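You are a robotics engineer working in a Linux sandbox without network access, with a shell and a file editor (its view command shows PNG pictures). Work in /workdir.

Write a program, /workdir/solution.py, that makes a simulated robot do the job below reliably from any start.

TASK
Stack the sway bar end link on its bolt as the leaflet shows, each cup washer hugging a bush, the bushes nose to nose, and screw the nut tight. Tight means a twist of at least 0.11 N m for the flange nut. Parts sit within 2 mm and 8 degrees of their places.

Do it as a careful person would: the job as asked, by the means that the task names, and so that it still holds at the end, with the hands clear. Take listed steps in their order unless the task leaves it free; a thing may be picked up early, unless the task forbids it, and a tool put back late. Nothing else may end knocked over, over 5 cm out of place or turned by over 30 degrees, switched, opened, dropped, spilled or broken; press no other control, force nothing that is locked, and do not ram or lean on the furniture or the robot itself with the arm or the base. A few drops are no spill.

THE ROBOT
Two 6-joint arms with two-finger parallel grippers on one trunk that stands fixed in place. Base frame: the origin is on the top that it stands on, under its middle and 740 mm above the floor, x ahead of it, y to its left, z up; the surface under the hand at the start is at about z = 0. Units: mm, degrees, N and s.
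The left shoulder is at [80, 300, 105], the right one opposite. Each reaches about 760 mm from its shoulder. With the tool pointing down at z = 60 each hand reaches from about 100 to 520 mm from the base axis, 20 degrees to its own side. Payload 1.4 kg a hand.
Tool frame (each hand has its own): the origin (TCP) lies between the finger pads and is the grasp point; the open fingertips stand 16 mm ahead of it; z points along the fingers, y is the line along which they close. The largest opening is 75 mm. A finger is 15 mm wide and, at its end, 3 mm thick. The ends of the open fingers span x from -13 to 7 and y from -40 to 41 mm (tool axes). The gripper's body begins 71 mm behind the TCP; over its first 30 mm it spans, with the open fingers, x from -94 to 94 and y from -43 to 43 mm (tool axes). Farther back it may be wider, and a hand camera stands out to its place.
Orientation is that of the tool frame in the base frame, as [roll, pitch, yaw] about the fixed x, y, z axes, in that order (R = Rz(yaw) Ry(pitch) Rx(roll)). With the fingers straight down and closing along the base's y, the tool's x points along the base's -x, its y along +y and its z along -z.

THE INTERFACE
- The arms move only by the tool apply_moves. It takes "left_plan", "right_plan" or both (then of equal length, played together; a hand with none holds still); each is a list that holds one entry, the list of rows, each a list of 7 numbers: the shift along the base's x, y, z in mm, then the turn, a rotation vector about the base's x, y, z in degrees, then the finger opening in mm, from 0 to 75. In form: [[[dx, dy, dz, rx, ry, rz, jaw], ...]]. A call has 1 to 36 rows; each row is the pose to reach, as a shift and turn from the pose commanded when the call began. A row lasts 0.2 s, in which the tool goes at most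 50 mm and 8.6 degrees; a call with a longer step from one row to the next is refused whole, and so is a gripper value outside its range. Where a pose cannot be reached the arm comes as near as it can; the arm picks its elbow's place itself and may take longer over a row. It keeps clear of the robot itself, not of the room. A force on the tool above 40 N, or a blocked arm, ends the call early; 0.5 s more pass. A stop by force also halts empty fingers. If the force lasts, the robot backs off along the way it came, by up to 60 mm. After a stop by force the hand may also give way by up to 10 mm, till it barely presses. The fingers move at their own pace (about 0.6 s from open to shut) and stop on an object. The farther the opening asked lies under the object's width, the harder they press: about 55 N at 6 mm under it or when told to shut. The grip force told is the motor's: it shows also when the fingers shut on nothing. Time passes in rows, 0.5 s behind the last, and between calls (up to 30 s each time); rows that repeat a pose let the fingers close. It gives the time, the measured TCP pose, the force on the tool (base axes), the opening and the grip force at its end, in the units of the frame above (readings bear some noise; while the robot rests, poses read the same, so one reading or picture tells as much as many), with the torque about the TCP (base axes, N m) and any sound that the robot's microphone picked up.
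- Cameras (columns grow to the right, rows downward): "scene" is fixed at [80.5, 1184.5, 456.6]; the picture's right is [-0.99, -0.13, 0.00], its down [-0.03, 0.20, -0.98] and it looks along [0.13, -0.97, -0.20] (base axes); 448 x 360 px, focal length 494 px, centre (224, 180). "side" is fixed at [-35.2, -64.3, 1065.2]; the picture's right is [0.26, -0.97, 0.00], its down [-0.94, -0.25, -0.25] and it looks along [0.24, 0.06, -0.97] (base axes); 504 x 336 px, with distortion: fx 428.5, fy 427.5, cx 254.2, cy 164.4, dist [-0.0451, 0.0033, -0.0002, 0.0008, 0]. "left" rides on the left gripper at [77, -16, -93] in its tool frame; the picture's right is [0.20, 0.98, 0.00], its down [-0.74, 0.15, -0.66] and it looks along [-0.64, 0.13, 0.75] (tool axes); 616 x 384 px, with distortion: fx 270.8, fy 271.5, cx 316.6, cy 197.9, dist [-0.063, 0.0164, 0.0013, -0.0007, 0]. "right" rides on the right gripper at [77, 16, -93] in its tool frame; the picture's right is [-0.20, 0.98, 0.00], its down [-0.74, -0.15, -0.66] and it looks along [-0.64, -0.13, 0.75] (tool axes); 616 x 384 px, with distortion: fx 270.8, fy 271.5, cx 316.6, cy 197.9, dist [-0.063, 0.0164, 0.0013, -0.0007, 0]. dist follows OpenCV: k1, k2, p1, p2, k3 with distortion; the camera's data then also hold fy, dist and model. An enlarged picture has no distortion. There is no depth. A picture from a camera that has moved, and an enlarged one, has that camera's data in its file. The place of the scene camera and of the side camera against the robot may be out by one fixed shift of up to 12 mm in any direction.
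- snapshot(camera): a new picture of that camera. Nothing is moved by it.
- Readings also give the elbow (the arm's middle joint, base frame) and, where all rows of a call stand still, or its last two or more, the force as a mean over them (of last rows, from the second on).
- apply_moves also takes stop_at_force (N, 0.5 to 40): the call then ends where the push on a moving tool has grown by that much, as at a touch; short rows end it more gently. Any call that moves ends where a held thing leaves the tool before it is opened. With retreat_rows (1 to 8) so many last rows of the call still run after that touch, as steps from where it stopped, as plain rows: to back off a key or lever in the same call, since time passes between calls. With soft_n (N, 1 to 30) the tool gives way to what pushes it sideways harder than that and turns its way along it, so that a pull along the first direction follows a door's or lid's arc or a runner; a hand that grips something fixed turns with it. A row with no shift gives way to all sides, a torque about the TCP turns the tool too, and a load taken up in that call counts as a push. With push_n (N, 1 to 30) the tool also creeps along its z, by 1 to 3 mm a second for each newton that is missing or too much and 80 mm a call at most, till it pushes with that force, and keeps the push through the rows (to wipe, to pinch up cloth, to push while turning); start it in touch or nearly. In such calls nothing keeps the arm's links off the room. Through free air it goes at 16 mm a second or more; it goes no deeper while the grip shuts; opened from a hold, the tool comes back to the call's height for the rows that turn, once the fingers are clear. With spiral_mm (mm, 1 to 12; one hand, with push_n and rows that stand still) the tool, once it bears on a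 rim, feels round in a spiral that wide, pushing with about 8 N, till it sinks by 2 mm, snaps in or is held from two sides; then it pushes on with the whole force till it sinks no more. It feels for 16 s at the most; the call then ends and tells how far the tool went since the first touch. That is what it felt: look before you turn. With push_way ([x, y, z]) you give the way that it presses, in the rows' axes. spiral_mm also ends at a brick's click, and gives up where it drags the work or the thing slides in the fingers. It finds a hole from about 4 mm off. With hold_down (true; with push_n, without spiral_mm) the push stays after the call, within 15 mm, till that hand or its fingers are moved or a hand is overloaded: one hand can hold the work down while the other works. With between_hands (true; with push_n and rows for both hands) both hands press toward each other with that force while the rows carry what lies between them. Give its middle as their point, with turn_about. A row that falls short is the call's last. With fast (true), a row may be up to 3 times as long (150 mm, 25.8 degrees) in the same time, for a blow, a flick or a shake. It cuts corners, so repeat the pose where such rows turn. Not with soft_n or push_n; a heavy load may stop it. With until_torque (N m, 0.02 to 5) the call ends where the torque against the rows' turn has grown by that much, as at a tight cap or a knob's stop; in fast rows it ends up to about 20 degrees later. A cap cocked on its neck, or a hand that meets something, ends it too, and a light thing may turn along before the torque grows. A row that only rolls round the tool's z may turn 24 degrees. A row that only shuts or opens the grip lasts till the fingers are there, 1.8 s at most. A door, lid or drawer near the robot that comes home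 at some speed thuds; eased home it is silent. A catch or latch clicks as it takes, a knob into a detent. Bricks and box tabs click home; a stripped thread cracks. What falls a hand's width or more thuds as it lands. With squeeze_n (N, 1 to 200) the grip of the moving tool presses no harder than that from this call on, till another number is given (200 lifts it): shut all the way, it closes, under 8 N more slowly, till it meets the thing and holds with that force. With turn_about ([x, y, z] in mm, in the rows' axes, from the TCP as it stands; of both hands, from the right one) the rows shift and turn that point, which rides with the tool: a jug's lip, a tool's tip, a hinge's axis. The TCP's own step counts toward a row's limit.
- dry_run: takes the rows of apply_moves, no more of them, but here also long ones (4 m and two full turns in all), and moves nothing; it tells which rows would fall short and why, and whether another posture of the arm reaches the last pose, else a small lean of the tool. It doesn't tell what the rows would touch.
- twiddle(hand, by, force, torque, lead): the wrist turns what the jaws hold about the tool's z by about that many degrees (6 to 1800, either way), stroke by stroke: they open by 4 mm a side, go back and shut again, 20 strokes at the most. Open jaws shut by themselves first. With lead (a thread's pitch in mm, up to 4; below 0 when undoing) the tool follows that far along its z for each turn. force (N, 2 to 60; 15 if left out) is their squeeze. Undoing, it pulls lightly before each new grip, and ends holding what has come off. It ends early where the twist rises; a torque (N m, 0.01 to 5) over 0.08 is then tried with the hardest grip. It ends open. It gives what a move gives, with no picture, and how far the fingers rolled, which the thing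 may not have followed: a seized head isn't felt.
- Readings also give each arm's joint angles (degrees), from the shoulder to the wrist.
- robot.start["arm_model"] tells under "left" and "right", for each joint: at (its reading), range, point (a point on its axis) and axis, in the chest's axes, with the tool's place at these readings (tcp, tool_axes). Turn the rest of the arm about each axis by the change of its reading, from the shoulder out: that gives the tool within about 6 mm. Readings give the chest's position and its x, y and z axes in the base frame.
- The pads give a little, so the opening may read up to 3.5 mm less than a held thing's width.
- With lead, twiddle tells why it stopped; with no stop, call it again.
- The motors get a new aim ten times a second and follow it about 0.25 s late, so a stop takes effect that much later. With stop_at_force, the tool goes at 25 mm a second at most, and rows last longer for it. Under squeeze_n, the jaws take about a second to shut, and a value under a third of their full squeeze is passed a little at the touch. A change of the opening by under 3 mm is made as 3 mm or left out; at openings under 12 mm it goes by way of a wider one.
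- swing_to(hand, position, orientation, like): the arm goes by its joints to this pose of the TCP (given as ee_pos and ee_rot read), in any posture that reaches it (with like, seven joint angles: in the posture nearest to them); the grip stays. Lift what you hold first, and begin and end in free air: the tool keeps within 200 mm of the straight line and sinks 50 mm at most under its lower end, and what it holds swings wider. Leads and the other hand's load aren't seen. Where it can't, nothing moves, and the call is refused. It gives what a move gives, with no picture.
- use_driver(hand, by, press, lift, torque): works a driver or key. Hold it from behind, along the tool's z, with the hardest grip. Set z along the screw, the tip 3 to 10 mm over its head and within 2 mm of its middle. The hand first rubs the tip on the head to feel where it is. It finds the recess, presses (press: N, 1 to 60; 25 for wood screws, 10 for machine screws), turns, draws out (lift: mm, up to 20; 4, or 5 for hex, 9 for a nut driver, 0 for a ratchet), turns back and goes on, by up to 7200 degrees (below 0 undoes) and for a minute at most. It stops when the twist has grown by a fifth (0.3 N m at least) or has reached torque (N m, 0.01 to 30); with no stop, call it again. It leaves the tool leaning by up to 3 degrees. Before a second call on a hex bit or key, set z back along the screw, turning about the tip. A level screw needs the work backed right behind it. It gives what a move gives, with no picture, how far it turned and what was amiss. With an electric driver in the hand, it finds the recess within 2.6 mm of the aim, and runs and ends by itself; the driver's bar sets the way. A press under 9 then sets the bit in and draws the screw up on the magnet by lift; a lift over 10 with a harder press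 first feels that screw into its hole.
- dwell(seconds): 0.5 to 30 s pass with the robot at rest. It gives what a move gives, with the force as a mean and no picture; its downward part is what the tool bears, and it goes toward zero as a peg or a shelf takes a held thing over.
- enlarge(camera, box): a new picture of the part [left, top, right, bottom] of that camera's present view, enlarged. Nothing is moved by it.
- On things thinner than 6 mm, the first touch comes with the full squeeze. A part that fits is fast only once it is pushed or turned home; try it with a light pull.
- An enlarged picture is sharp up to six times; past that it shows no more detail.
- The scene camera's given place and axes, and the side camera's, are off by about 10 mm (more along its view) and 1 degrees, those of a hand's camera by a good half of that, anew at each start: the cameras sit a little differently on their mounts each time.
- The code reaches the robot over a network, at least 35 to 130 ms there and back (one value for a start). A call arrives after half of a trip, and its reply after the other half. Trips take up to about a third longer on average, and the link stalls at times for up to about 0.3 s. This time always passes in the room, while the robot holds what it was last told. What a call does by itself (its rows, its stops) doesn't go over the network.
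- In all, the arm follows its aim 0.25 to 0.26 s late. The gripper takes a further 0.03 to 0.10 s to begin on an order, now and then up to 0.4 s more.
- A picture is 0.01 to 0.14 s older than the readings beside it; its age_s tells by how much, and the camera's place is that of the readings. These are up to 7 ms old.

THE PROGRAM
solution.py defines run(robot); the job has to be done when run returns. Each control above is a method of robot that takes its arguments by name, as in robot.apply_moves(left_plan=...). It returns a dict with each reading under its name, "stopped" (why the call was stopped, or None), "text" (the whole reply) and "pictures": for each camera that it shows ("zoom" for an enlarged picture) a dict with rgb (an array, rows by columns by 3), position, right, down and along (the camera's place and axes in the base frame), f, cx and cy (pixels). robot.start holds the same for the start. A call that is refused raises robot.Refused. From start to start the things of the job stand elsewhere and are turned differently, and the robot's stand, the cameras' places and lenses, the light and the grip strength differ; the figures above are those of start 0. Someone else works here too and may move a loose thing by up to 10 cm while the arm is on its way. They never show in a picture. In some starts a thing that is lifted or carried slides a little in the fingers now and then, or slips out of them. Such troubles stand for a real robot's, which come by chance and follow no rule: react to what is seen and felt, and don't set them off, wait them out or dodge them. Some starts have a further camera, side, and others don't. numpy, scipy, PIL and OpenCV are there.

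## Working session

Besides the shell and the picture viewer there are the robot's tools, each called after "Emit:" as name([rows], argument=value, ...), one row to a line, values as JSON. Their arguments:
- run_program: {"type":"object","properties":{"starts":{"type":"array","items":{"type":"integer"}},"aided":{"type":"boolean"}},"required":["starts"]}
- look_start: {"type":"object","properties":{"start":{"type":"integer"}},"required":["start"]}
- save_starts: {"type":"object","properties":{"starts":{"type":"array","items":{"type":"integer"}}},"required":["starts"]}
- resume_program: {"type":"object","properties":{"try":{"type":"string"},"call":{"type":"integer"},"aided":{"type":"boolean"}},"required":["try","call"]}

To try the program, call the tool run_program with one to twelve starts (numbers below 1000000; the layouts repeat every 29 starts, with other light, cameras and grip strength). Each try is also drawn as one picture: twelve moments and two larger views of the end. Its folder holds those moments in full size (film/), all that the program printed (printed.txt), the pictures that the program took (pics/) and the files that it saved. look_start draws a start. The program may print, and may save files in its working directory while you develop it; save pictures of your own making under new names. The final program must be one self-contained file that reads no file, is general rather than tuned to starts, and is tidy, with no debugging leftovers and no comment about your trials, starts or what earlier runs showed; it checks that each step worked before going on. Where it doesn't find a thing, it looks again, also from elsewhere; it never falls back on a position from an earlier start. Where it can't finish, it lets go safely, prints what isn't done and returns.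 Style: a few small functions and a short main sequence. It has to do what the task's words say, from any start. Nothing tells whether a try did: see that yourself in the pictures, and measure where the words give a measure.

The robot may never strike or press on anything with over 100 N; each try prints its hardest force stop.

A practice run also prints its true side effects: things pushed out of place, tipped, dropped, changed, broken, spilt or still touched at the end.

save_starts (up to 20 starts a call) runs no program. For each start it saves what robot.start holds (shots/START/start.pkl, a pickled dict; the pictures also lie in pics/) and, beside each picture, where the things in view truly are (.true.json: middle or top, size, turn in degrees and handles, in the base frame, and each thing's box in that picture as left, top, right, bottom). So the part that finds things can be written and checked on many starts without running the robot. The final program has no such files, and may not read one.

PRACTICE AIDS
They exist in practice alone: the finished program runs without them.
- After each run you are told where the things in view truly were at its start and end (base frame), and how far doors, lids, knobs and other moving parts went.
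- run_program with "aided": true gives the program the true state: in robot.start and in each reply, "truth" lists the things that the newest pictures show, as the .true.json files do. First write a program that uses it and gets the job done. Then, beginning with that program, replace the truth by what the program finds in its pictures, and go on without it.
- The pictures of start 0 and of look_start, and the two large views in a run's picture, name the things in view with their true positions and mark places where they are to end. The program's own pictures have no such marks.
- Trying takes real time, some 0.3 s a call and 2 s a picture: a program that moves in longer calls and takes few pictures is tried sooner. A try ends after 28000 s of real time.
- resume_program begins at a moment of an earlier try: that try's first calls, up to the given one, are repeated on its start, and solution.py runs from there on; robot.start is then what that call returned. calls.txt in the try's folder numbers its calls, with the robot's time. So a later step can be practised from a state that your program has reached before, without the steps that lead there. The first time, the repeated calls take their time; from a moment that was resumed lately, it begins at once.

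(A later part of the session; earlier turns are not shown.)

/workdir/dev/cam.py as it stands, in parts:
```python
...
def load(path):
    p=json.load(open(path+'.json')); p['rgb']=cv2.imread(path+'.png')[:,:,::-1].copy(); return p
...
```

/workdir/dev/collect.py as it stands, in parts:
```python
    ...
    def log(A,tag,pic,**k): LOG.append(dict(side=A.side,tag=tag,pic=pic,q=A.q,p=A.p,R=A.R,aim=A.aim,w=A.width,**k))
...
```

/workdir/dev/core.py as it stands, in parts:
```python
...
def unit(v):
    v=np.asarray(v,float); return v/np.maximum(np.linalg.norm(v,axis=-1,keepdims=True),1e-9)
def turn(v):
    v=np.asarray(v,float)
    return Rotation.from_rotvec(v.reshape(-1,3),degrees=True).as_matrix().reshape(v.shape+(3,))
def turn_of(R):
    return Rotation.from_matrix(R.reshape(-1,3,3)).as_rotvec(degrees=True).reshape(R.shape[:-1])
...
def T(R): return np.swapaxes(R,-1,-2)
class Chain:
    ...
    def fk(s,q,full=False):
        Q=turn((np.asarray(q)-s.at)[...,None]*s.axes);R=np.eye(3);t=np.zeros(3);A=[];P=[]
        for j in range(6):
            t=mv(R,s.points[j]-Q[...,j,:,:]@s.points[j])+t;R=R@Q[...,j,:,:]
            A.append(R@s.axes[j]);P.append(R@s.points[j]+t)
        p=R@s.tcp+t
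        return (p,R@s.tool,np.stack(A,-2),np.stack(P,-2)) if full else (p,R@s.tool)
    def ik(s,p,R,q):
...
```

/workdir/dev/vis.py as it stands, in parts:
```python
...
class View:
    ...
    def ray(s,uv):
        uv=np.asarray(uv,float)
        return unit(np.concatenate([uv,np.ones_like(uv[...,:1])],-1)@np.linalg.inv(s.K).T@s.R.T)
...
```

```bash
cd /workdir && cat dev/vis.py dev/cal1.py dev/sfm.py dev/dims.py dev/ls2.py dev/mont.py
```

```text
from core import *
from scipy import ndimage
class View:
    def __init__(s,pic,eye=None,R=None):
        s.K=np.array([[pic['f'],0,pic['cx']-.5],[0,pic.get('fy',pic['f']),pic['cy']-.5],[0,0,1.]])
        s.rgb=np.ascontiguousarray(pic['rgb'])
        if 'dist' in pic: s.rgb=cv2.undistort(s.rgb,s.K,np.array(pic['dist'],float))
        s.eye=np.array(pic['position'],float) if eye is None else eye
        s.R=turn(turn_of(np.array([pic['right'],pic['down'],pic['along']]).T)) if R is None else R
        s.size=np.array(s.rgb.shape[1::-1])
    def project(s,P):
        x=(P-s.eye)@s.R@s.K.T
        return x[...,:2]/np.maximum(x[...,2:],1)
    def ray(s,uv):
        uv=np.asarray(uv,float)
        return unit(np.concatenate([uv,np.ones_like(uv[...,:1])],-1)@np.linalg.inv(s.K).T@s.R.T)
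    def colours(s):
        if not hasattr(s,'_c'):
            r,g,b=np.log(cv2.GaussianBlur(s.rgb.astype(np.float32),(0,0),1.)+20).transpose(2,0,1)
            s._c=np.dstack([(r+g+b)/3,1.5*(r-g),.7*((r+g)/2-b)])
        return s._c
def sample(im,uv):
    uv=uv.astype(np.float32);flat=uv.reshape(len(uv),-1,2)
    return cv2.remap(im,flat[...,0],flat[...,1],cv2.INTER_LINEAR,borderMode=cv2.BORDER_REPLICATE).reshape(uv.shape[:-1]+im.shape[2:])
class Solid:
    """profile: (r,h[,hex]) going from the hole's lower end outward, up and inward"""
    def __init__(s,profile,hexed=(),n=48):
        s.profile=pr=np.array(profile,float);a=np.arange(n)*2*np.pi/n
        r=np.repeat(pr[:,:1],n,1)
        r[list(hexed)]/=np.cos((a+np.pi/6)%(np.pi/3)-np.pi/6)
        V=np.stack([r*np.cos(a),r*np.sin(a),np.repeat(pr[:,1:],n,1)],-1)
        nxt=np.roll(V,-1,1);up=np.roll(V,-1,0)
        N=unit(np.cross(np.roll(nxt,-1,0)-V,up-nxt))
        ends=np.concatenate([np.stack([V,nxt,N,np.roll(N,1,0)],2),np.stack([V,up,N,np.roll(N,1,1)],2)]).reshape(-1,4,3)
        length=np.linalg.norm(ends[:,1]-ends[:,0],axis=1);k=np.maximum(1,np.round(length/1.5)).astype(int)
        t=np.concatenate([(np.arange(m)+.5)/m for m in k])[:,None];e=np.repeat(ends,k,0)
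        s.points=e[:,0]*(1-t)+e[:,1]*t;s.tangents=unit(e[:,1]-e[:,0]);s.faces=e[:,2:];s.length=np.repeat(length/k,k)
        s.sharp=(e[:,2]*e[:,3]).sum(1)<np.cos(np.radians(28))
        s.low=pr[:,1].min();s.high=pr[:,1].max();s.radius=pr[:,0].max()
        g=np.zeros((int((s.high-s.low)*10)+40,int(s.radius*10)+20),np.uint8)
        cv2.fillPoly(g,[np.round((pr-[0,s.low-2])*10).astype(np.int32)],1);s.body=cv2.erode(g,np.ones((3,3)))
    def edges(s,eye):
        look=unit(eye-s.points);front=np.einsum('nkj,nj->nk',s.faces,look)>0
        rim=front[:,0]!=front[:,1]
        i=np.flatnonzero(rim|s.sharp&front[:,0])
        P=s.points[i,None]+look[i,None]*np.arange(.7,40,.7)[:,None]
        row=np.clip((P[...,2]-s.low+2)*10+.5,0,len(s.body)-1).astype(int);col=np.minimum(np.hypot(P[...,0],P[...,1])*10+.5,s.body.shape[1]-1).astype(int)
        i=i[~s.body[row,col].any(1)]
        return i,rim[i]
def outline(view,solid,c,R):
    i,rim=solid.edges((view.eye-c)@R);P=c+solid.points[i]@R.T
    uv=view.project(P);t=view.project(P+solid.tangents[i]@R.T*solid.length[i,None])-uv
    n=unit(t[:,::-1]*[1,-1])
    ok=((uv>3)&(uv<view.size-4)).all(1)
    return i[ok],P[ok],uv[ok],n[ok],np.linalg.norm(t,axis=1)[ok],rim[ok]
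def find_edges(view,uv,n,reach):
    d=np.arange(-np.ceil(reach*2)-2,np.ceil(reach*2)+2.1,.5);t=n[:,::-1]*[1,-1]
    c=sample(view.colours(),uv[:,None,None]+d[:,None,None]*n[:,None,None]+np.linspace(-3,3,5)[:,None]*t[:,None,None]).mean(2)
    g=np.linalg.norm(c[:,4:]-c[:,:-4],axis=2);d=d[2:-2]
    peak=(g[:,1:-1]>=g[:,2:])&(g[:,1:-1]>g[:,:-2])
    k=(peak*np.sqrt(g[:,1:-1])*np.exp(-.5*(d[1:-1]/reach)**2)).argmax(1)+1;j=np.arange(len(uv))
    a,b,c=g[j,k-1],g[j,k],g[j,k+1]
    return d[k]+.25*np.clip((a-c)/np.minimum(a-2*b+c,-1e-6),-1,1),b*peak[j,k-1]
def frame(axis):
    axis=unit(axis);x=unit(np.cross([0.3,1,0.1] if abs(axis[1])<.8 else [1,0,.1],axis));return np.array([x,np.cross(axis,x),axis]).T
def draw(view,items,k=1):
    im=cv2.resize(view.rgb,None,fx=k,fy=k,interpolation=cv2.INTER_CUBIC)
    for solid,c,R in items:
        for u,r in zip(*[outline(view,solid,c,R)[j] for j in (2,5)]): cv2.circle(im,tuple(np.round(((u+.5)*k-.5)*16).astype(int)),12,(255,0,0) if r else (0,255,0),-1,cv2.LINE_AA,4)
    return im
import pickle,sys,time
from core import *
from cam import Cam
from sfm import tracks
np.set_printoptions(precision=2,suppress=True,linewidth=200)
LL=pickle.load(open('../runs/006_start0/log.pkl','rb'))
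print([np.abs(a['pic']['position']-b['pic']['position']).max().round(2) for a,b in zip(LL,LL[1:]) if 'zoom' in b])
print([round(np.abs(a['pic']['along']-b['pic']['along']).max()*57.3,2) for a,b in zip(LL,LL[1:]) if 'zoom' in b])
L=[l for l in LL if 'zoom' not in l]
try: Tr=pickle.load(open('tr0.pkl','rb'))
except: Tr=tracks(L);pickle.dump(Tr,open('tr0.pkl','wb'))
st=pickle.load(open('../shots/0/start.pkl','rb'));S=['left','right'];K=[Chain(st,s) for s in S]
for l in LL: l['cam']=Cam(l['pic']);l['a']=S.index(l['side'])
mount=[(np.mean([l['R'].T@(l['cam'].c-l['p']) for l in L if l['a']==a],0),turn(np.mean([turn_of(l['R'].T@l['cam'].R.T) for l in L if l['a']==a],0))) for a in (0,1)]
for l in LL:
    m,M=mount[l['a']];R=l['cam'].R.T@M.T;p=l['cam'].c-R@m;k=K[l['a']]
    l['qq']=k.ik(p,R,l['q'])[0]; 
    pp,RR,A,P=k.fk(l['qq'],True)
    hand=pp+RR@[-44,0,-130]
    g=np.cross(A,hand-P)[:,2]*1.0; g[:3]+=np.cross(A[:3],(P[2]+P[3])/2-P[:3])[:,2]*1.0;g[1]+=np.cross(A[1],P[2]-P[1])[2]*.7
    l['g']=g/np.array([300,600,400,100,100,100])
    l['lag']=np.tanh((k.ik(l['cp'],l['cR'],l['q'])[0]-l['qq'])/.1)
ci=np.array([i for t in Tr for i,_ in t]);pi=np.array([k for k,t in enumerate(Tr) for _ in t])
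ob=np.array([L[i]['cam'].ray(u)@L[i]['cam'].R.T for t in Tr for i,u in t])
def poses(x,L):
    C=np.zeros((len(L),3));Rr=np.zeros((len(L),3,3))
    for a in (0,1):
        I=[i for i,l in enumerate(L) if l['a']==a];y=x.reshape(2,-1)[a]
        if not I: continue
        q=np.array([L[i]['qq']+y[:6]+y[12:18]*L[i]['g']+y[18:24]*np.tanh(L[i]['g']*8) for i in I])
        p,R=K[a].fk(q);C[I]=p+R@(mount[a][0]+y[6:9]);Rr[I]=R@turn(y[9:12])@mount[a][1]
    return C,Rr
def errs(x,w):
    C,R=poses(x,L);r=mv(R[ci],ob);M=(np.eye(3)-r[:,:,None]*r[:,None,:])*w[:,None,None]
    A=np.zeros((len(Tr),3,3));b=np.zeros((len(Tr),3));np.add.at(A,pi,M);np.add.at(b,pi,mv(M,C[ci]))
    X=np.linalg.solve(A+1e-9*np.eye(3),b[...,None])[...,0];d=X[pi]-C[ci];n=np.linalg.norm(d,axis=1)
    return np.cross(r,d/n[:,None])*271,n,X
def fit(pr):
    pr=np.tile(pr,2);x=np.zeros(48);w=np.ones(len(ci));n=w*400
    for s in (20,10,5,2,1,.7,.5,.5,.5):
        e,n,X=errs(x,w*(400/n)**2);w=1/(1+(np.linalg.norm(e,axis=1)/s)**2);W=w*(400/n)**2
        f=lambda x:np.r_[(errs(x,W)[0]*np.sqrt(w)[:,None]).ravel()/max(s,1),x/pr]
        r0=f(x);J=np.array([(f(x+d)-r0)/.01 for d in np.eye(48)*.01]).T;x=x-np.linalg.lstsq(J,r0)[0]
    e=np.linalg.norm(errs(x,W)[0],axis=1);print('med',np.median(e),(e<1).mean());print(x.reshape(2,-1))
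    return x
if __name__=='__main__':
    b=[2]*6+[4]*3+[.5]*3
    for pr in (b+[1e-3]*12,b+[1]*6+[1e-3]*6,b+[1]*12):
        x=fit(pr)
    C,R=poses(x,LL);pickle.dump([(l['tag'],l.get('zoom'),l['side'],dict(l['pic'],position=c,right=r[:,0],down=r[:,1],along=r[:,2])) for l,c,r in zip(LL,C,R)],open('cal0.pkl','wb'))
import pickle,sys,numpy as np,cv2
from cam import *
from scipy.spatial.transform import Rotation as Rot
from scipy.optimize import least_squares
from scipy.sparse import lil_matrix, csr_matrix
import scipy.sparse as sp, scipy.sparse.linalg as spl
def tracks(L):
    sift=cv2.SIFT_create(contrastThreshold=.02)
    F=[]
    for l in L:
        c=Cam(l['pic']);g=cv2.cvtColor(c.rgb,cv2.COLOR_RGB2GRAY)
        g2=cv2.resize(g,None,fx=2,fy=2,interpolation=cv2.INTER_CUBIC) if 0 else g
        k,d=sift.detectAndCompute(g2,None)
        uv=np.array([p.pt for p in k]).reshape(-1,2)-.25
        F.append((c,uv,d,c.ray(uv)))
    par={}
    def find(a):
        while par.setdefault(a,a)!=a: a=par[a]
        return a
    bf=cv2.BFMatcher()
    for i in range(len(L)):
        for j in range(i):
            a,b=F[i],F[j]
            m=[x for x,y in bf.knnMatch(a[2],b[2],k=2) if x.distance<.7*y.distance]
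            m=[x for x in m if np.linalg.norm(a[1][x.queryIdx]-b[1][x.trainIdx])>3]
            if len(m)<15: continue
            ia=np.array([x.queryIdx for x in m]);ib=np.array([x.trainIdx for x in m])
            ra=a[3][ia];rb=b[3][ib];n=np.cross(b[0].c-a[0].c,ra);n/=np.linalg.norm(n,axis=1)[:,None]+1e-9
            ok=np.abs((n*rb).sum(1))<.2
            ia=ia[ok];ib=ib[ok]
            if len(ia)<15: continue
            na=a[3][ia]@a[0].R.T;nb=b[3][ib]@b[0].R.T
            E,inl=cv2.findEssentialMat(na[:,:2]/na[:,2:],nb[:,:2]/nb[:,2:],np.eye(3),cv2.RANSAC,.999,.8/271)
            if inl is None or inl.sum()<15: continue
            for x,y in zip(ia[inl.ravel()>0],ib[inl.ravel()>0]): par[find((i,x))]=find((j,y))
    T={}
    for a in list(par): T.setdefault(find(a),[]).append(a)
    T=[t for t in T.values() if len(t)>=3 and len({i for i,_ in t})==len(t)]
    return [[(i,F[i][1][k]) for i,k in t] for t in T]
def ba(cams,T,sp_pos=8,sp_rot=.06,its=30):
    C=np.array([c.c for c in cams]);R=np.array([c.R for c in cams]);C0=C.copy();R0=R.copy()
    X=np.array([tri([cams[i] for i,_ in t],[u for _,u in t]) for t in T])
    ok=[np.linalg.norm(x)<1500 and all((x-C[i])@R[i][2]>60 for i,_ in t) for x,t in zip(X,T)];X=X[ok];T=[t for t,o in zip(T,ok) if o]
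    ci=np.array([i for t in T for i,_ in t]);pi=np.array([k for k,t in enumerate(T) for _ in t])
    ob=np.array([cams[i].ray(u)@cams[i].R.T for t in T for i,u in t]);ob=ob[:,:2]/ob[:,2:];f=np.array([cams[i].K[0,0] for i in ci])
    n=len(cams);N=len(ci)
    for it in range(its):
        Y=np.einsum('nij,nj->ni',R[ci],X[pi]-C[ci]);Y[:,2]=np.maximum(Y[:,2],20);r=(Y[:,:2]/Y[:,2:]-ob)*f[:,None]
        e=np.linalg.norm(r,axis=1);s=max(.4,10*.7**it);w=1/np.sqrt(1+(e/s)**2)/.3
        D=np.zeros((N,2,3));D[:,0,0]=D[:,1,1]=1/Y[:,2];D[:,:,2]=-Y[:,:2]/Y[:,2:]**2;D*=(f*w)[:,None,None]
        JX=D@R[ci];JW=np.cross(JX,(X[pi]-C[ci])[:,None,:])
        rows=np.repeat(np.arange(2*N),9);cols=np.concatenate([6*ci[:,None]+np.arange(6),6*n+3*pi[:,None]+np.arange(3)],1)
        J=csr_matrix((np.concatenate([-JX,JW,JX],2).ravel(),(rows,np.repeat(cols,2,0).ravel())),shape=(2*N,6*n+3*len(X)))
        pw=np.r_[np.tile([1/sp_pos]*3+[1/sp_rot]*3,n),np.full(3*len(X),3e-3)]
        pr=np.r_[np.c_[C-C0,Rot.from_matrix(R.transpose(0,2,1)@R0).as_rotvec()].ravel(),np.zeros(3*len(X))]
        d=spl.spsolve((J.T@J+sp.diags(pw**2)).tocsc(),-J.T@(r*w[:,None]).ravel()-pw**2*pr)
        dc=d[:6*n].reshape(n,6);C+=dc[:,:3];R=R@Rot.from_rotvec(-dc[:,3:]).as_matrix();X+=d[6*n:].reshape(-1,3)
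    cnt=np.bincount(ci[e<1],minlength=n)
    print('median err',np.median(e),len(X),cnt)
    return C,R,X,cnt
if __name__=='__main__':
    L=[l for l in pickle.load(open(sys.argv[1],'rb')) if 'zoom' not in l]
    T=tracks(L);cams=[Cam(l['pic']) for l in L]
    C,R,X,cnt=ba(cams,T)
    pickle.dump((L,C,R,X,cnt),open(sys.argv[2],'wb'))
    np.set_printoptions(precision=1,suppress=True,linewidth=200)
    for l,c,cc,r,n in zip(L,cams,C,R,cnt):
        if n>25:
            dR=r.T@c.R; tcp=cc+dR@(l['p']-c.c)
            print(l['side'][0],n,l['q'],'dTCP',tcp-l['p'],'rot tool',l['R'].T@Rot.from_matrix(dR).as_rotvec(degrees=True))
import pickle,sys
from vis import *
np.set_printoptions(precision=2,suppress=True,linewidth=200)
D=pickle.load(open('cal0.pkl','rb'))
V=lambda tag:[View(p) for t,z,s,p in D if t==tag and z]
M={'w':(lambda p:Solid([(p[0],-3),(p[1],-3),(p[2],p[3]),(p[2],3),(p[4],3),(p[5],p[6]),(p[0],p[6])]),[5.7,12,17,2,15.5,12,-1]),
 'b':(lambda p:Solid([(p[0],-9.5+p[1]),(p[0]+p[1],-9.5),(p[2],-9.5),(p[3],-6),(p[4],-2),(p[5],2),(p[6],p[7]),(p[8],p[7]),(p[8],9.5),(p[0]+p[1],9.5),(p[0],9.5-p[1])]),[5.6,1,12,13.3,14,14,13,6.5,8]),
 't':(lambda p:Solid([(p[0],-22.5+p[1]),(p[0]+p[1],-22.5),(p[2],-22.5),(p[2],22.5),(p[0]+p[1],22.5),(p[0],22.5-p[1])]),[5.6,.8,8]),
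 'n':(lambda p:Solid([(p[0],-6),(p[1],-6),(p[1],p[2]),(p[3],p[4]),(p[3],6),(p[0],6)],hexed=(3,4)),[5,11.5,-4.5,8.5,-3])}
def aim(v,uv,c):
    r=v.ray(uv);return v.eye+r*((c-v.eye)@r)
def fit(key,obs):
    f,p=M[key];p=np.array(p,float);p0=p.copy()
    poses=[[np.array(c,float),R] for v,c,R in obs]
    for it,reach in enumerate((12,10,8,6,5,4,3,3,2,2,2,1.5,1.5,1.5)):
        S=f(p);rows=[];rhs=[];n=len(p)
        for k,((v,_,_),(c,R)) in enumerate(zip(obs,poses)):
            i,P,uv,nn,ln,rim=outline(v,S,c,R);d,g=find_edges(v,uv,nn,reach);w=np.sqrt(np.minimum(g/.08,1)/(1+(d/reach*2)**2))
            J=np.zeros((len(i),n+6*len(obs)))
            for j in range(6):
                dP=np.eye(3)[j] if j<3 else np.cross(np.eye(3)[j-3],P-c)/57.3
                J[:,n+6*k+j]=((v.project(P+.01*dP)-uv)*nn).sum(1)/.01
            if it>3:
              for j in range(n):
                S2=f(p+1e-4*np.eye(n)[j])
                if len(S2.points)==len(S.points): J[:,j]=((v.project(c+S2.points[i]@R.T)-uv)*nn).sum(1)/1e-4
            rows.append(J*w[:,None]);rhs.append(d*w)
            r=unit(c-v.eye);Jp=np.zeros((4,J.shape[1]));Jp[0,n+6*k:n+6*k+3]=r*3;Jp[1:,n+6*k+3:n+6*k+6]=np.eye(3)*.3;rows.append(Jp);rhs.append(np.r_[3*r@(obs[k][1]-c),0,0,0])
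        rows.append(np.eye(n,J.shape[1]));rhs.append(p0-p)
        x=np.linalg.lstsq(np.vstack(rows),np.concatenate(rhs))[0];p+=x[:n]
        for k,o in enumerate(poses): o[0]+=x[n+6*k:][:3];o[1]=turn(x[n+6*k+3:][:3])@o[1]
    print(key,p)
    for (v,c0,_),(c,R) in zip(obs,poses): print('  ',c,c-c0,R[:,2]);ims.append(crop(v,S,c,R))
def crop(v,S,c,R):
    u=(v.project(c)*1.6).astype(int);im=np.pad(draw(v,[(S,c,R)],1.6),((200,200),(200,200),(0,0)));return im[u[1]+40:u[1]+360,u[0]+40:u[0]+360]
ims=[]
def O(tag,k,uv,c,ax,spin=0):
    v=V(tag)[k];c=np.array(c,float);c2=aim(v,np.array(uv)*4/3,c);print(tag,(c2-c).round(1),end=' ');return v,c2,frame(ax)@turn([0,0,spin])
fit('w',[O('wdown',0,(223,127),(362,248,24),-UP),O('wdown',1,(228,136),(362,248,24),-UP),O('wup',0,(220,134),(358,188,27),UP),O('wup',1,(221,145),(358,188,27),UP)])
fit('b',[O('ydown',0,(229,148),(280,-267,21.5),-UP),O('ydown',1,(228,160),(280,-267,21.5),-UP),O('bup',0,(234,150),(384,-118,9.5),UP),O('bup',1,(232,166),(384,-118,9.5),UP)])
fit('t',[O('tube',0,(233,160),(238,-70,22.5),UP),O('tube',1,(231,166),(238,-70,22.5),UP)])
fit('n',[O('nut',0,(212,141),(241,60,6),UP,35),O('nut',1,(215,153),(241,60,6),UP,35)])
cv2.imwrite('m.png',np.vstack([np.hstack(ims[i:i+4]) for i in (0,4,8)])[:,:,::-1])
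import json,glob,pickle
ab={'blue link bush':'B','yellow link bush':'Y','flange nut':'N','spacer tube':'S','washer board':'WB','bush board':'BB','end link leaflet':'L','cup washer':'W'}
import sys
for s in (map(int,sys.argv[1:]) if sys.argv[1:] else range(29)):
    th={}
    for f in glob.glob(f'shots/{s}/pics/*.true.json'):
        for t in json.load(open(f))['things']:
            th[(t['name'],tuple(t['centre']))]=t
    o=[]
    for k in sorted(th):
        t=th[k]; n=ab.get(t['name'],t['name']); c=t['centre']
        if n=='W': continue
        if n in 'BY' and c[2]==22 and t['tilt']==180: continue
        o.append(f"{n}({c[0]:.0f},{c[1]:.0f},{c[2]:.0f}"+(f" t{t['tilt']}" if t['tilt'] else '')+")")
    print(s,len(th),' '.join(o))
import sys
from PIL import Image
cols=int(sys.argv[1]); fs=sys.argv[2:]
sc=1
if fs[0].startswith('x'): sc=float(fs[0][1:]); fs=fs[1:]
ims=[Image.open(f).convert('RGB') for f in fs]
if sc!=1: ims=[i.resize((int(i.width*sc),int(i.height*sc)),Image.LANCZOS) for i in ims]
w=max(i.width for i in ims);h=max(i.height for i in ims)
im=Image.new('RGB',(w*cols,h*((len(ims)+cols-1)//cols)))
for i,a in enumerate(ims): im.paste(a,(w*(i%cols),h*(i//cols)))
im.save('/workdir/dev/m.png')
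```

```bash
cd /workdir && ls runs/009_start1 runs/009_start1/film | head -50; cat runs/009_start1/printed.txt | head -20; cat runs/009_start1/calls.txt | head -80; python dev/ls2.py
```

```text
runs/009_start1:
calls.txt
film
film.png
log.pkl
pics
printed.txt
solution.py

runs/009_start1/film:
00_0s.png
01_7s.png
02_18s.png
03_24s.png
04_30s.png
05_36s.png
06_49s.png
07_55s.png
08_61s.png
09_66s.png
10_79s.png
11_79s.png
short right [-40. -15.  90.  80.  75.  65.] [-35. -15.  90.  80.  75.  65.] 
short right [-40. -15.  90.  80.  75.  65.] [-35. -15.  90.  81.  75.  65.] 
short right [-40. -15.  90.  80.  75.  65.] [-35. -15.  90.  80.  75.  65.] 
short right [-40. -25. 105.  80.  55. 100.] [-35. -16.  92.  80.  71.  74.] 
short right [-45. -25.  85.  75.  55. -60.] [-42. -24.  90.  69.  48. -59.] 
1 1.6 s apply_moves
2 3.2 s apply_moves
3 6.9 s apply_moves
4 7.0 s enlarge
5 8.8 s apply_moves
6 8.8 s enlarge
7 10.4 s apply_moves
8 10.5 s snapshot
9 10.5 s enlarge
10 10.6 s enlarge
11 10.7 s enlarge
12 10.7 s enlarge
13 10.8 s enlarge
14 13.0 s apply_moves
15 13.1 s snapshot
16 15.2 s apply_moves
17 15.3 s snapshot
18 15.4 s enlarge
19 18.1 s apply_moves
20 18.2 s snapshot
21 18.3 s enlarge
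22 21.1 s apply_moves
23 21.1 s snapshot
24 23.9 s apply_moves
25 23.9 s snapshot
26 26.1 s apply_moves
27 26.2 s snapshot
28 29.8 s apply_moves
29 29.8 s snapshot
30 29.9 s enlarge
31 30.0 s enlarge
32 30.1 s enlarge
33 32.5 s apply_moves
34 32.5 s snapshot
35 32.6 s enlarge
36 32.6 s enlarge
37 35.6 s apply_moves
38 35.7 s snapshot
39 35.8 s enlarge
40 35.8 s enlarge
41 35.9 s enlarge
42 38.5 s apply_moves
43 38.5 s snapshot
44 40.3 s apply_moves
45 40.4 s snapshot
46 42.9 s apply_moves
47 46.1 s apply_moves
48 46.2 s enlarge
49 47.2 s apply_moves
50 47.3 s enlarge
51 48.7 s apply_moves
52 48.7 s snapshot
53 49.9 s apply_moves
54 50.0 s snapshot
55 51.9 s apply_moves
56 52.0 s snapshot
57 54.8 s apply_moves
58 54.8 s snapshot
59 54.9 s enlarge
60 55.0 s enlarge
61 57.7 s apply_moves
62 57.8 s snapshot
63 60.6 s apply_moves
64 60.7 s snapshot
65 62.6 s apply_moves
66 62.6 s snapshot
67 66.2 s apply_moves
68 66.3 s snapshot
69 68.6 s apply_moves
70 68.7 s snapshot
71 71.7 s apply_moves
72 71.8 s snapshot
73 71.8 s enlarge
74 71.9 s enlarge
75 72.0 s enlarge
76 74.5 s apply_moves
77 74.6 s snapshot
78 76.4 s apply_moves
79 76.4 s snapshot
80 79.0 s apply_moves
0 13 B(384,-118,10) BB(263,-203,11) L(580,-142,133) N(241,60,6) S(238,-70,23) WB(330,190,15) Y(284,48,14 t82)
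1 13 B(250,12,14 t90) BB(324,-35,11) N(440,571,6) nylon cam(360,1005,13) S(204,35,23) WB(217,423,15) Y(199,-7,10)
2 13 B(224,-127,10) BB(355,-268,11) L(594,19,133) N(265,-80,11 t40) S(367,-12,23) WB(336,164,15) Y(434,-211,10 t180)
3 13 B(393,-49,10) BB(301,-202,11) L(571,-64,133) N(375,349,6) S(373,5,23) WB(201,72,15) Y(327,-381,10)
4 13 B(340,14,10) BB(366,-291,11) L(565,-43,133) N(299,-133,14) S(398,-85,23) WB(324,169,15) Y(217,-177,10)
5 13 B(425,210,10) BB(325,-60,11) N(359,247,6) nylon cam(360,1005,13) S(239,-69,23) WB(205,411,15) Y(415,-56,10)
6 13 B(359,-76,10) BB(307,-218,11) L(565,82,133) N(383,248,6) S(216,-31,23) WB(269,209,15) Y(340,73,10)
7 13 B(329,-418,10) BB(392,-271,11) L(520,64,133) N(162,247,6) S(336,48,8 t90) WB(325,200,15) Y(470,-278,10)
8 14 B(438,-438,10) BB(330,-323,11) L(587,-128,133) N(305,5,6) nylon cam(360,705,13) S(219,-382,23) WB(201,116,15) Y(313,-179,20 t11)
9 13 B(327,110,20 t12) BB(357,-165,11) L(553,63,133) N(262,214,18) S(401,51,23) WB(261,297,15) Y(221,-93,10)
10 13 B(216,-160,10) BB(313,-303,11) L(585,84,133) N(206,-94,6) S(418,-7,23) WB(272,132,15) Y(378,-28,10)
11 13 B(264,-109,10) BB(327,-264,11) L(562,-67,133) N(407,110,6) S(271,-394,23) WB(233,200,15) Y(200,4,10)
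12 13 B(375,189,10) BB(222,-28,11) N(396,435,6) nylon cam(360,1005,13) S(183,8,35) WB(198,385,15) Y(416,-142,10)
13 13 B(402,-87,10) BB(347,-298,11) L(571,88,133) N(225,-39,6) S(212,72,23) WB(337,209,15) Y(232,-307,10)
14 13 B(289,259,10) BB(193,-54,11) N(499,471,6) nylon cam(360,1005,13) S(356,271,23) WB(225,434,15) Y(271,94,10)
15 13 B(243,-252,10) BB(253,-145,11) L(499,158,133) N(236,-5,6) S(452,-178,23) WB(209,183,15) Y(298,5,14 t27)
16 13 B(300,-111,10) BB(368,-295,11) L(599,-17,133) N(236,-66,6) S(349,11,23) WB(247,241,15) Y(428,35,10)
17 12 B(313,-294,10) BB(366,-392,11) N(422,-14,6) S(231,-378,23) WB(195,111,15) Y(360,-231,10)
18 13 B(343,-409,10) BB(296,-273,11) L(553,-37,133) N(287,100,18) S(310,-143,23) WB(327,167,15) Y(349,-14,14 t31)
19 13 B(234,-318,22) BB(249,-334,11) L(583,-58,133) N(395,-27,6) S(426,-348,23) WB(249,163,15) Y(413,-245,10)
20 13 B(418,-291,10) BB(257,-287,11) L(581,-146,133) N(386,-55,6) S(432,-212,23) WB(186,126,15) Y(324,-203,15 t39)
21 13 B(234,-320,10) BB(325,-210,11) L(590,-63,133) N(442,-56,6) S(336,-87,23) WB(360,254,15) Y(428,-322,10)
22 12 B(426,-486,10) BB(240,-364,11) N(386,-86,6) S(433,-252,23) WB(278,124,15) Y(223,-88,10)
23 13 B(266,0,10) BB(362,-265,11) L(585,-53,133) N(378,96,6) S(204,-43,23) WB(266,140,15) Y(233,-418,10)
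24 13 B(158,-118,10) BB(253,-172,11) L(538,18,133) N(199,127,6) S(381,-6,23) WB(253,291,15) Y(358,-224,10)
25 13 B(396,-253,10) BB(322,-242,11) L(570,-56,133) N(351,370,6) S(314,-90,8 t90) WB(266,188,15) Y(412,-110,10)
26 14 B(256,-72,10) BB(278,-382,11) L(504,-56,133) N(287,-228,6) nylon cam(360,705,13) S(422,-383,23) WB(190,119,15) Y(361,-56,10)
27 13 B(204,-57,10) BB(345,-167,11) L(545,202,133) N(345,-23,6) S(274,-308,23) WB(239,326,15) Y(222,133,10)
28 13 B(148,-77,10) BB(261,-311,11) L(540,-23,133) N(119,13,6) S(197,-55,23) WB(336,143,15) Y(291,9,10)
```

```bash
cd /workdir && python dev/mont.py 2 start0/pics/000_scene.png start0/pics/000_side.png start0/pics/000_left.png start0/pics/000_right.png
```

```text
(no output)
```

View /workdir/dev/m.png

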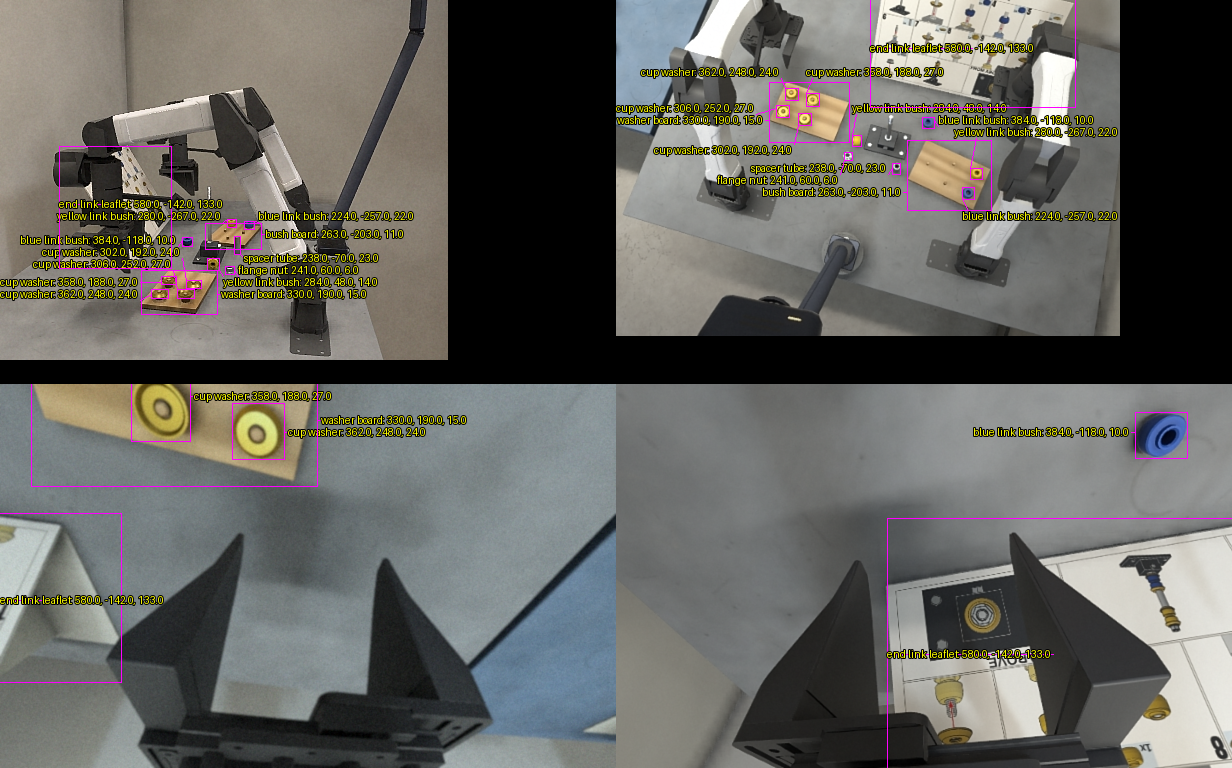

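```bash
cd /workdir && python dev/mont.py 3 x0.8 runs/009_start1/film/00_0s.png runs/009_start1/film/07_55s.png runs/009_start1/film/08_61s.png runs/009_start17/film/00_0s.png runs/009_start17/film/02*.png runs/009_start17/film/08*.png; python -c "
from PIL import Image
print(Image.open('/workdir/dev/m.png').size)"
```

```text
(1536, 640)
```

View /workdir/dev/m.png

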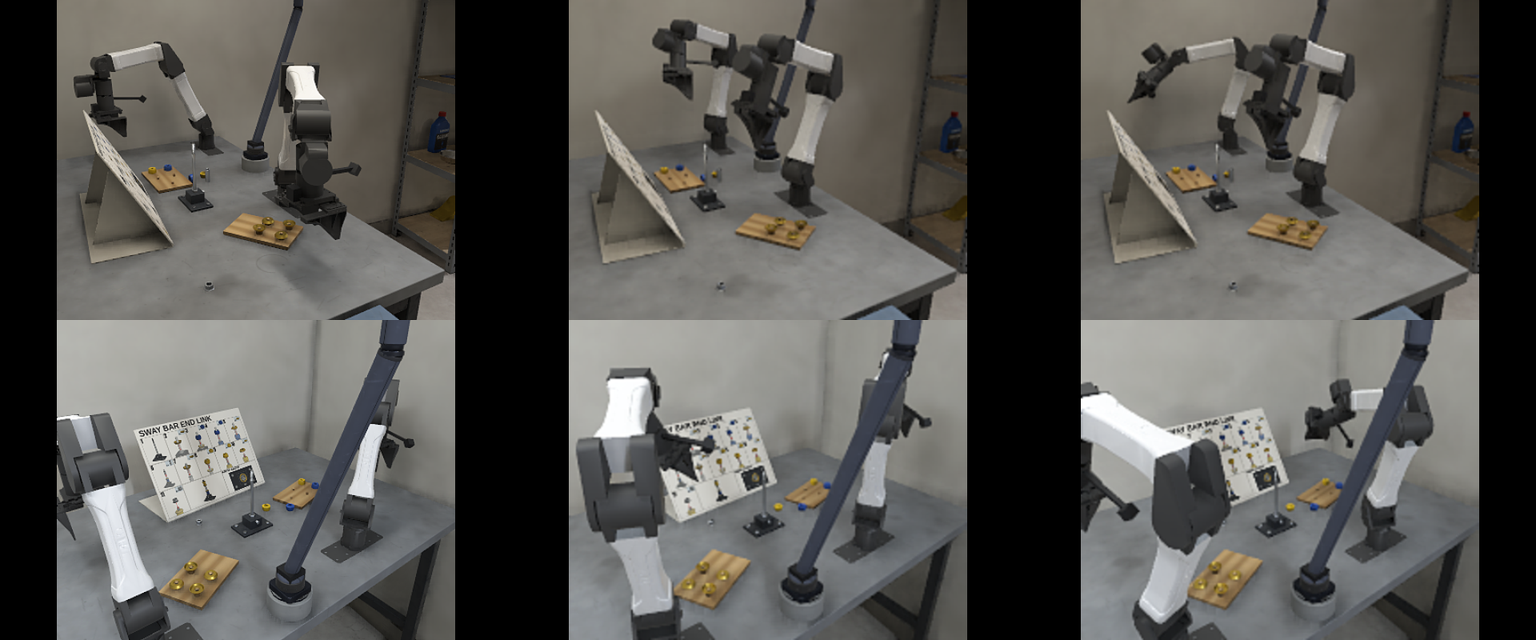

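```bash
cd /workdir/dev && python - <<'E'
import pickle,numpy as np
np.set_printoptions(precision=1,suppress=True,linewidth=200)
for s in (0,1,12,17,2):
    LOG,st=pickle.load(open(f'../runs/009_start{s}/log.pkl','rb'))
    for side in('left','right'):
        m=st['arm_model'][side];print(s,side,np.array(m['at']),np.array(m['range']).ravel(),np.array(st[side+'_ee_pos']))
print(st.keys())
print(st['text'][:3000])
E
```

```text
0 left [ 0.5 25.1  0.  76.  79.3 89.4  0.6] [-148.  173.  -88.  118.    0.    0.    2.  175.  -88.   88.    2.  178. -118.  118.] [397.7 295.1 115.8]
0 right [ 0.5 26.   0.  73.8 81.4 89.4  0.8] [-148.  173.  -88.  118.    0.    0.    2.  175.  -88.   88.    2.  178. -118.  118.] [ 398.2 -294.5  120.5]
1 left [-62.1  21.8   0.   81.3  76.   90.  -61.7] [-148.  173.  -88.  118.    0.    0.    2.  175.  -88.   88.    2.  178. -118.  118.] [191.2 630.3 112.1]
1 right [ 0.4 25.9  0.  73.8 81.4 89.4  0.7] [-148.  173.  -88.  118.    0.    0.    2.  175.  -88.   88.    2.  178. -118.  118.] [ 398.7 -295.6  120.8]
12 left [-62.1  21.9   0.   81.2  76.3  90.4 -61.8] [-148.  173.  -88.  118.    0.    0.    2.  175.  -88.   88.    2.  178. -118.  118.] [189.3 629.8 112.8]
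12 right [ 0.4 25.9  0.  73.8 81.5 89.3  0.9] [-148.  173.  -88.  118.    0.    0.    2.  175.  -88.   88.    2.  178. -118.  118.] [ 398.2 -295.   120.8]
17 left [ 0.5 25.1  0.  76.  79.5 89.3  0.7] [-148.  173.  -88.  118.    0.    0.    2.  175.  -88.   88.    2.  178. -118.  118.] [396.9 294.3 115.8]
17 right [-62.1  21.8   0.   80.3  77.7  90.3 -61.9] [-148.  173.  -88.  118.    0.    0.    2.  175.  -88.   88.    2.  178. -118.  118.] [ 188.7 -628.5  117.6]
2 left [ 0.5 25.1  0.  76.2 79.7 89.3  0.7] [-148.  173.  -88.  118.    0.    0.    2.  175.  -88.   88.    2.  178. -118.  118.] [395.9 294.7 115.5]
2 right [ 0.4 25.9  0.  73.9 81.2 89.5  0.6] [-148.  173.  -88.  118.    0.    0.    2.  175.  -88.   88.    2.  178. -118.  118.] [ 398.7 -295.7  120.6]
dict_keys(['stopped', 'text', 'clock', 'left_ee_pos', 'left_ee_rot', 'left_ft_force', 'left_torque', 'left_gripper_width', 'left_grasp_force', 'left_joint angles', 'left_elbow', 'right_ee_pos', 'right_ee_rot', 'right_ft_force', 'right_torque', 'right_gripper_width', 'right_grasp_force', 'right_joint angles', 'right_elbow', 'chest position', 'chest axes', 'truth', 'arm_model'])
clock: 0.0
left_ee_pos: [395.9, 294.7, 115.5]
left_ee_rot: [-179.4, -1.0, -179.8]
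left_ft_force: [0.2, -1.2, 0.2]
left_torque: [-0.03, -0.01, 0.05]
left_gripper_width: 75.0
left_grasp_force: 0.0
left_joint angles: [0.5, 25.1, 0.0, 76.2, 79.7, 89.3, 0.7]
left_elbow: [192.0, 298.9, 344.0]
right_ee_pos: [398.7, -295.7, 120.6]
right_ee_rot: [179.5, -1.0, 179.8]
right_ft_force: [0.2, 0.1, 1.0]
right_torque: [-0.03, -0.04, 0.06]
right_gripper_width: 75.0
right_grasp_force: 0.0
right_joint angles: [0.4, 25.9, 0.0, 73.9, 81.2, 89.5, 0.6]
right_elbow: [194.9, -298.8, 342.9]
chest position: [0.1, 0.2, 104.9]
chest axes: [[1.0, 0.0, 0.0], [0.0, 1.0, 0.0], [0.0, 0.0, 1.0]]
```

```bash
cd /workdir/dev && cat > data.py <<'E'
import pickle
from core import *
from vis import *
np.set_printoptions(precision=2,suppress=True,linewidth=200)
STARTS=(0,1,2,7,8,9,12,15,17,18,25,26)
SIDES=['left','right']
def load(s,run='009'):
    LOG,st=pickle.load(open(f'../runs/{run}_start{s}/log.pkl','rb'))
    K=[Chain(st,x) for x in SIDES];mount=[]
    for a,x in enumerate(SIDES):
        L=[l for l in LOG if l['side']==x and l['tag']=='view']
        Vs=[View(l['pic']) for l in L]
        p,R=K[a].fk(np.array([l['q'] for l in L]))
        mount.append((np.mean([(v.eye-pp)@RR for v,pp,RR in zip(Vs,p,R)],0),turn(np.mean([turn_of(RR.T@v.R) for v,RR in zip(Vs,R)],0))))
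    for l in LOG:
        l['a']=a=SIDES.index(l['side']);l['view']=v=View(l['pic'])
        if l['tag'] in('view','start'):
            R=v.R@mount[a][1].T;l['qq']=K[a].ik(v.eye-R@mount[a][0],R,l['q'])[0];last=l['qq']
        else: l['qq']=l['q'] if l['tag']=='fingers' else last
        p,R=K[a].fk(l['qq']);l['rel']=(R@mount[a][1]).T@v.R
    return LOG,st,K,mount
def things(st):
    return st['truth']['things'] if isinstance(st['truth'],dict) else st['truth']
E
cat > trk.py <<'E'
from data import *
import time
def tracks(views):
    sift=cv2.SIFT_create(nfeatures=700,contrastThreshold=.02);F=[]
    for v in views:
        k,d=sift.detectAndCompute(cv2.cvtColor(v.rgb,cv2.COLOR_RGB2GRAY),None)
        uv=np.array([p.pt for p in k]).reshape(-1,2)-.25
        F.append((uv,d,v.ray(uv)))
    out=[]
    bf=cv2.BFMatcher()
    for i in range(len(views)):
        for j in range(i):
            a,b=F[i],F[j]
            if min(len(a[0]),len(b[0]))<10: continue
            m=np.array([(x.queryIdx,x.trainIdx) for x,y in bf.knnMatch(a[1],b[1],k=2) if x.distance<.75*y.distance]).reshape(-1,2)
            ia,ib=m.T.astype(int)
            n=unit(np.cross(views[j].eye-views[i].eye,a[2][ia]))
            ok=(np.abs((n*b[2][ib]).sum(1))<.2)&(np.linalg.norm(a[0][ia]-b[0][ib],axis=1)>3)
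            ia,ib=ia[ok],ib[ok]
            out.append((i,j,a[2][ia]@views[i].R,b[2][ib]@views[j].R))
    return out
if __name__=='__main__':
  for s in STARTS:
    LOG,st,K,mount=load(s);L=[l for l in LOG if l['tag']=='view'];t=time.time()
    M=tracks([l['view'] for l in L]);pickle.dump(M,open(f'/tmp/m{s}.pkl','wb'))
    print(s,time.time()-t,sum(len(m[2]) for m in M),sum(len(m[2])>15 for m in M),mount[0][0],mount[1][0],max(np.abs(l['qq']-l['q']).max() for l in L))
    if s==0: print([turn_of(l['rel']) for l in LOG if l['tag']=='part'][:3],[(l['pic']['cx'],l['pic']['cy'],l['pic']['f']) for l in LOG if l['tag']=='part'][:3])
E
python trk.py
```

```text
0 1.6765048503875732 8152 144 [ 77.38 -16.04 -94.  ] [ 77.18  16.04 -93.34] 0.4037316108201452
[array([-0.,  0.,  0.]), array([0., 0., 0.]), array([0., 0., 0.])] [(-258.0, 507.9, 1279.7), (-360.6, 168.6, 1288.5), (-217.6, 342.2, 1293.8)]
1 1.7090058326721191 7727 124 [ 77.43 -16.07 -93.8 ] [ 77.24  16.05 -93.49] 0.32530360040362893
2 1.480417013168335 10833 156 [ 77.52 -16.14 -94.35] [ 77.49  16.43 -94.19] 0.4195368512534401
7 1.5828568935394287 8677 144 [ 77.44 -16.18 -94.17] [ 77.58  16.31 -94.23] 0.33134360825035003
8 1.4472603797912598 10763 149 [ 77.37 -15.98 -94.17] [ 77.1   16.14 -93.44] 0.6198183574788061
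9 1.443955898284912 9447 135 [ 77.26 -15.96 -94.04] [ 77.12  16.02 -93.33] 0.48672300493427656
12 1.5540730953216553 7438 140 [ 77.33 -16.28 -93.94] [ 77.55  15.98 -94.14] 0.43063500781251207
15 1.4880561828613281 7509 123 [ 77.24 -16.14 -93.93] [ 77.51  15.98 -93.93] 0.4420782522933706
17 1.5562717914581299 9256 142 [ 77.36 -16.14 -94.22] [ 77.26  16.33 -93.67] 0.479027801742518
18 1.6444978713989258 10086 141 [ 77.39 -16.2  -94.37] [ 77.5   16.38 -94.14] 0.47849707257105933
25 1.6397018432617188 10008 160 [ 77.34 -15.97 -93.94] [ 77.2   16.1  -93.42] 0.5137461166008279
26 1.509113073348999 10941 151 [ 77.36 -16.05 -93.83] [ 77.15  16.1  -93.4 ] 0.4254398642862327
```

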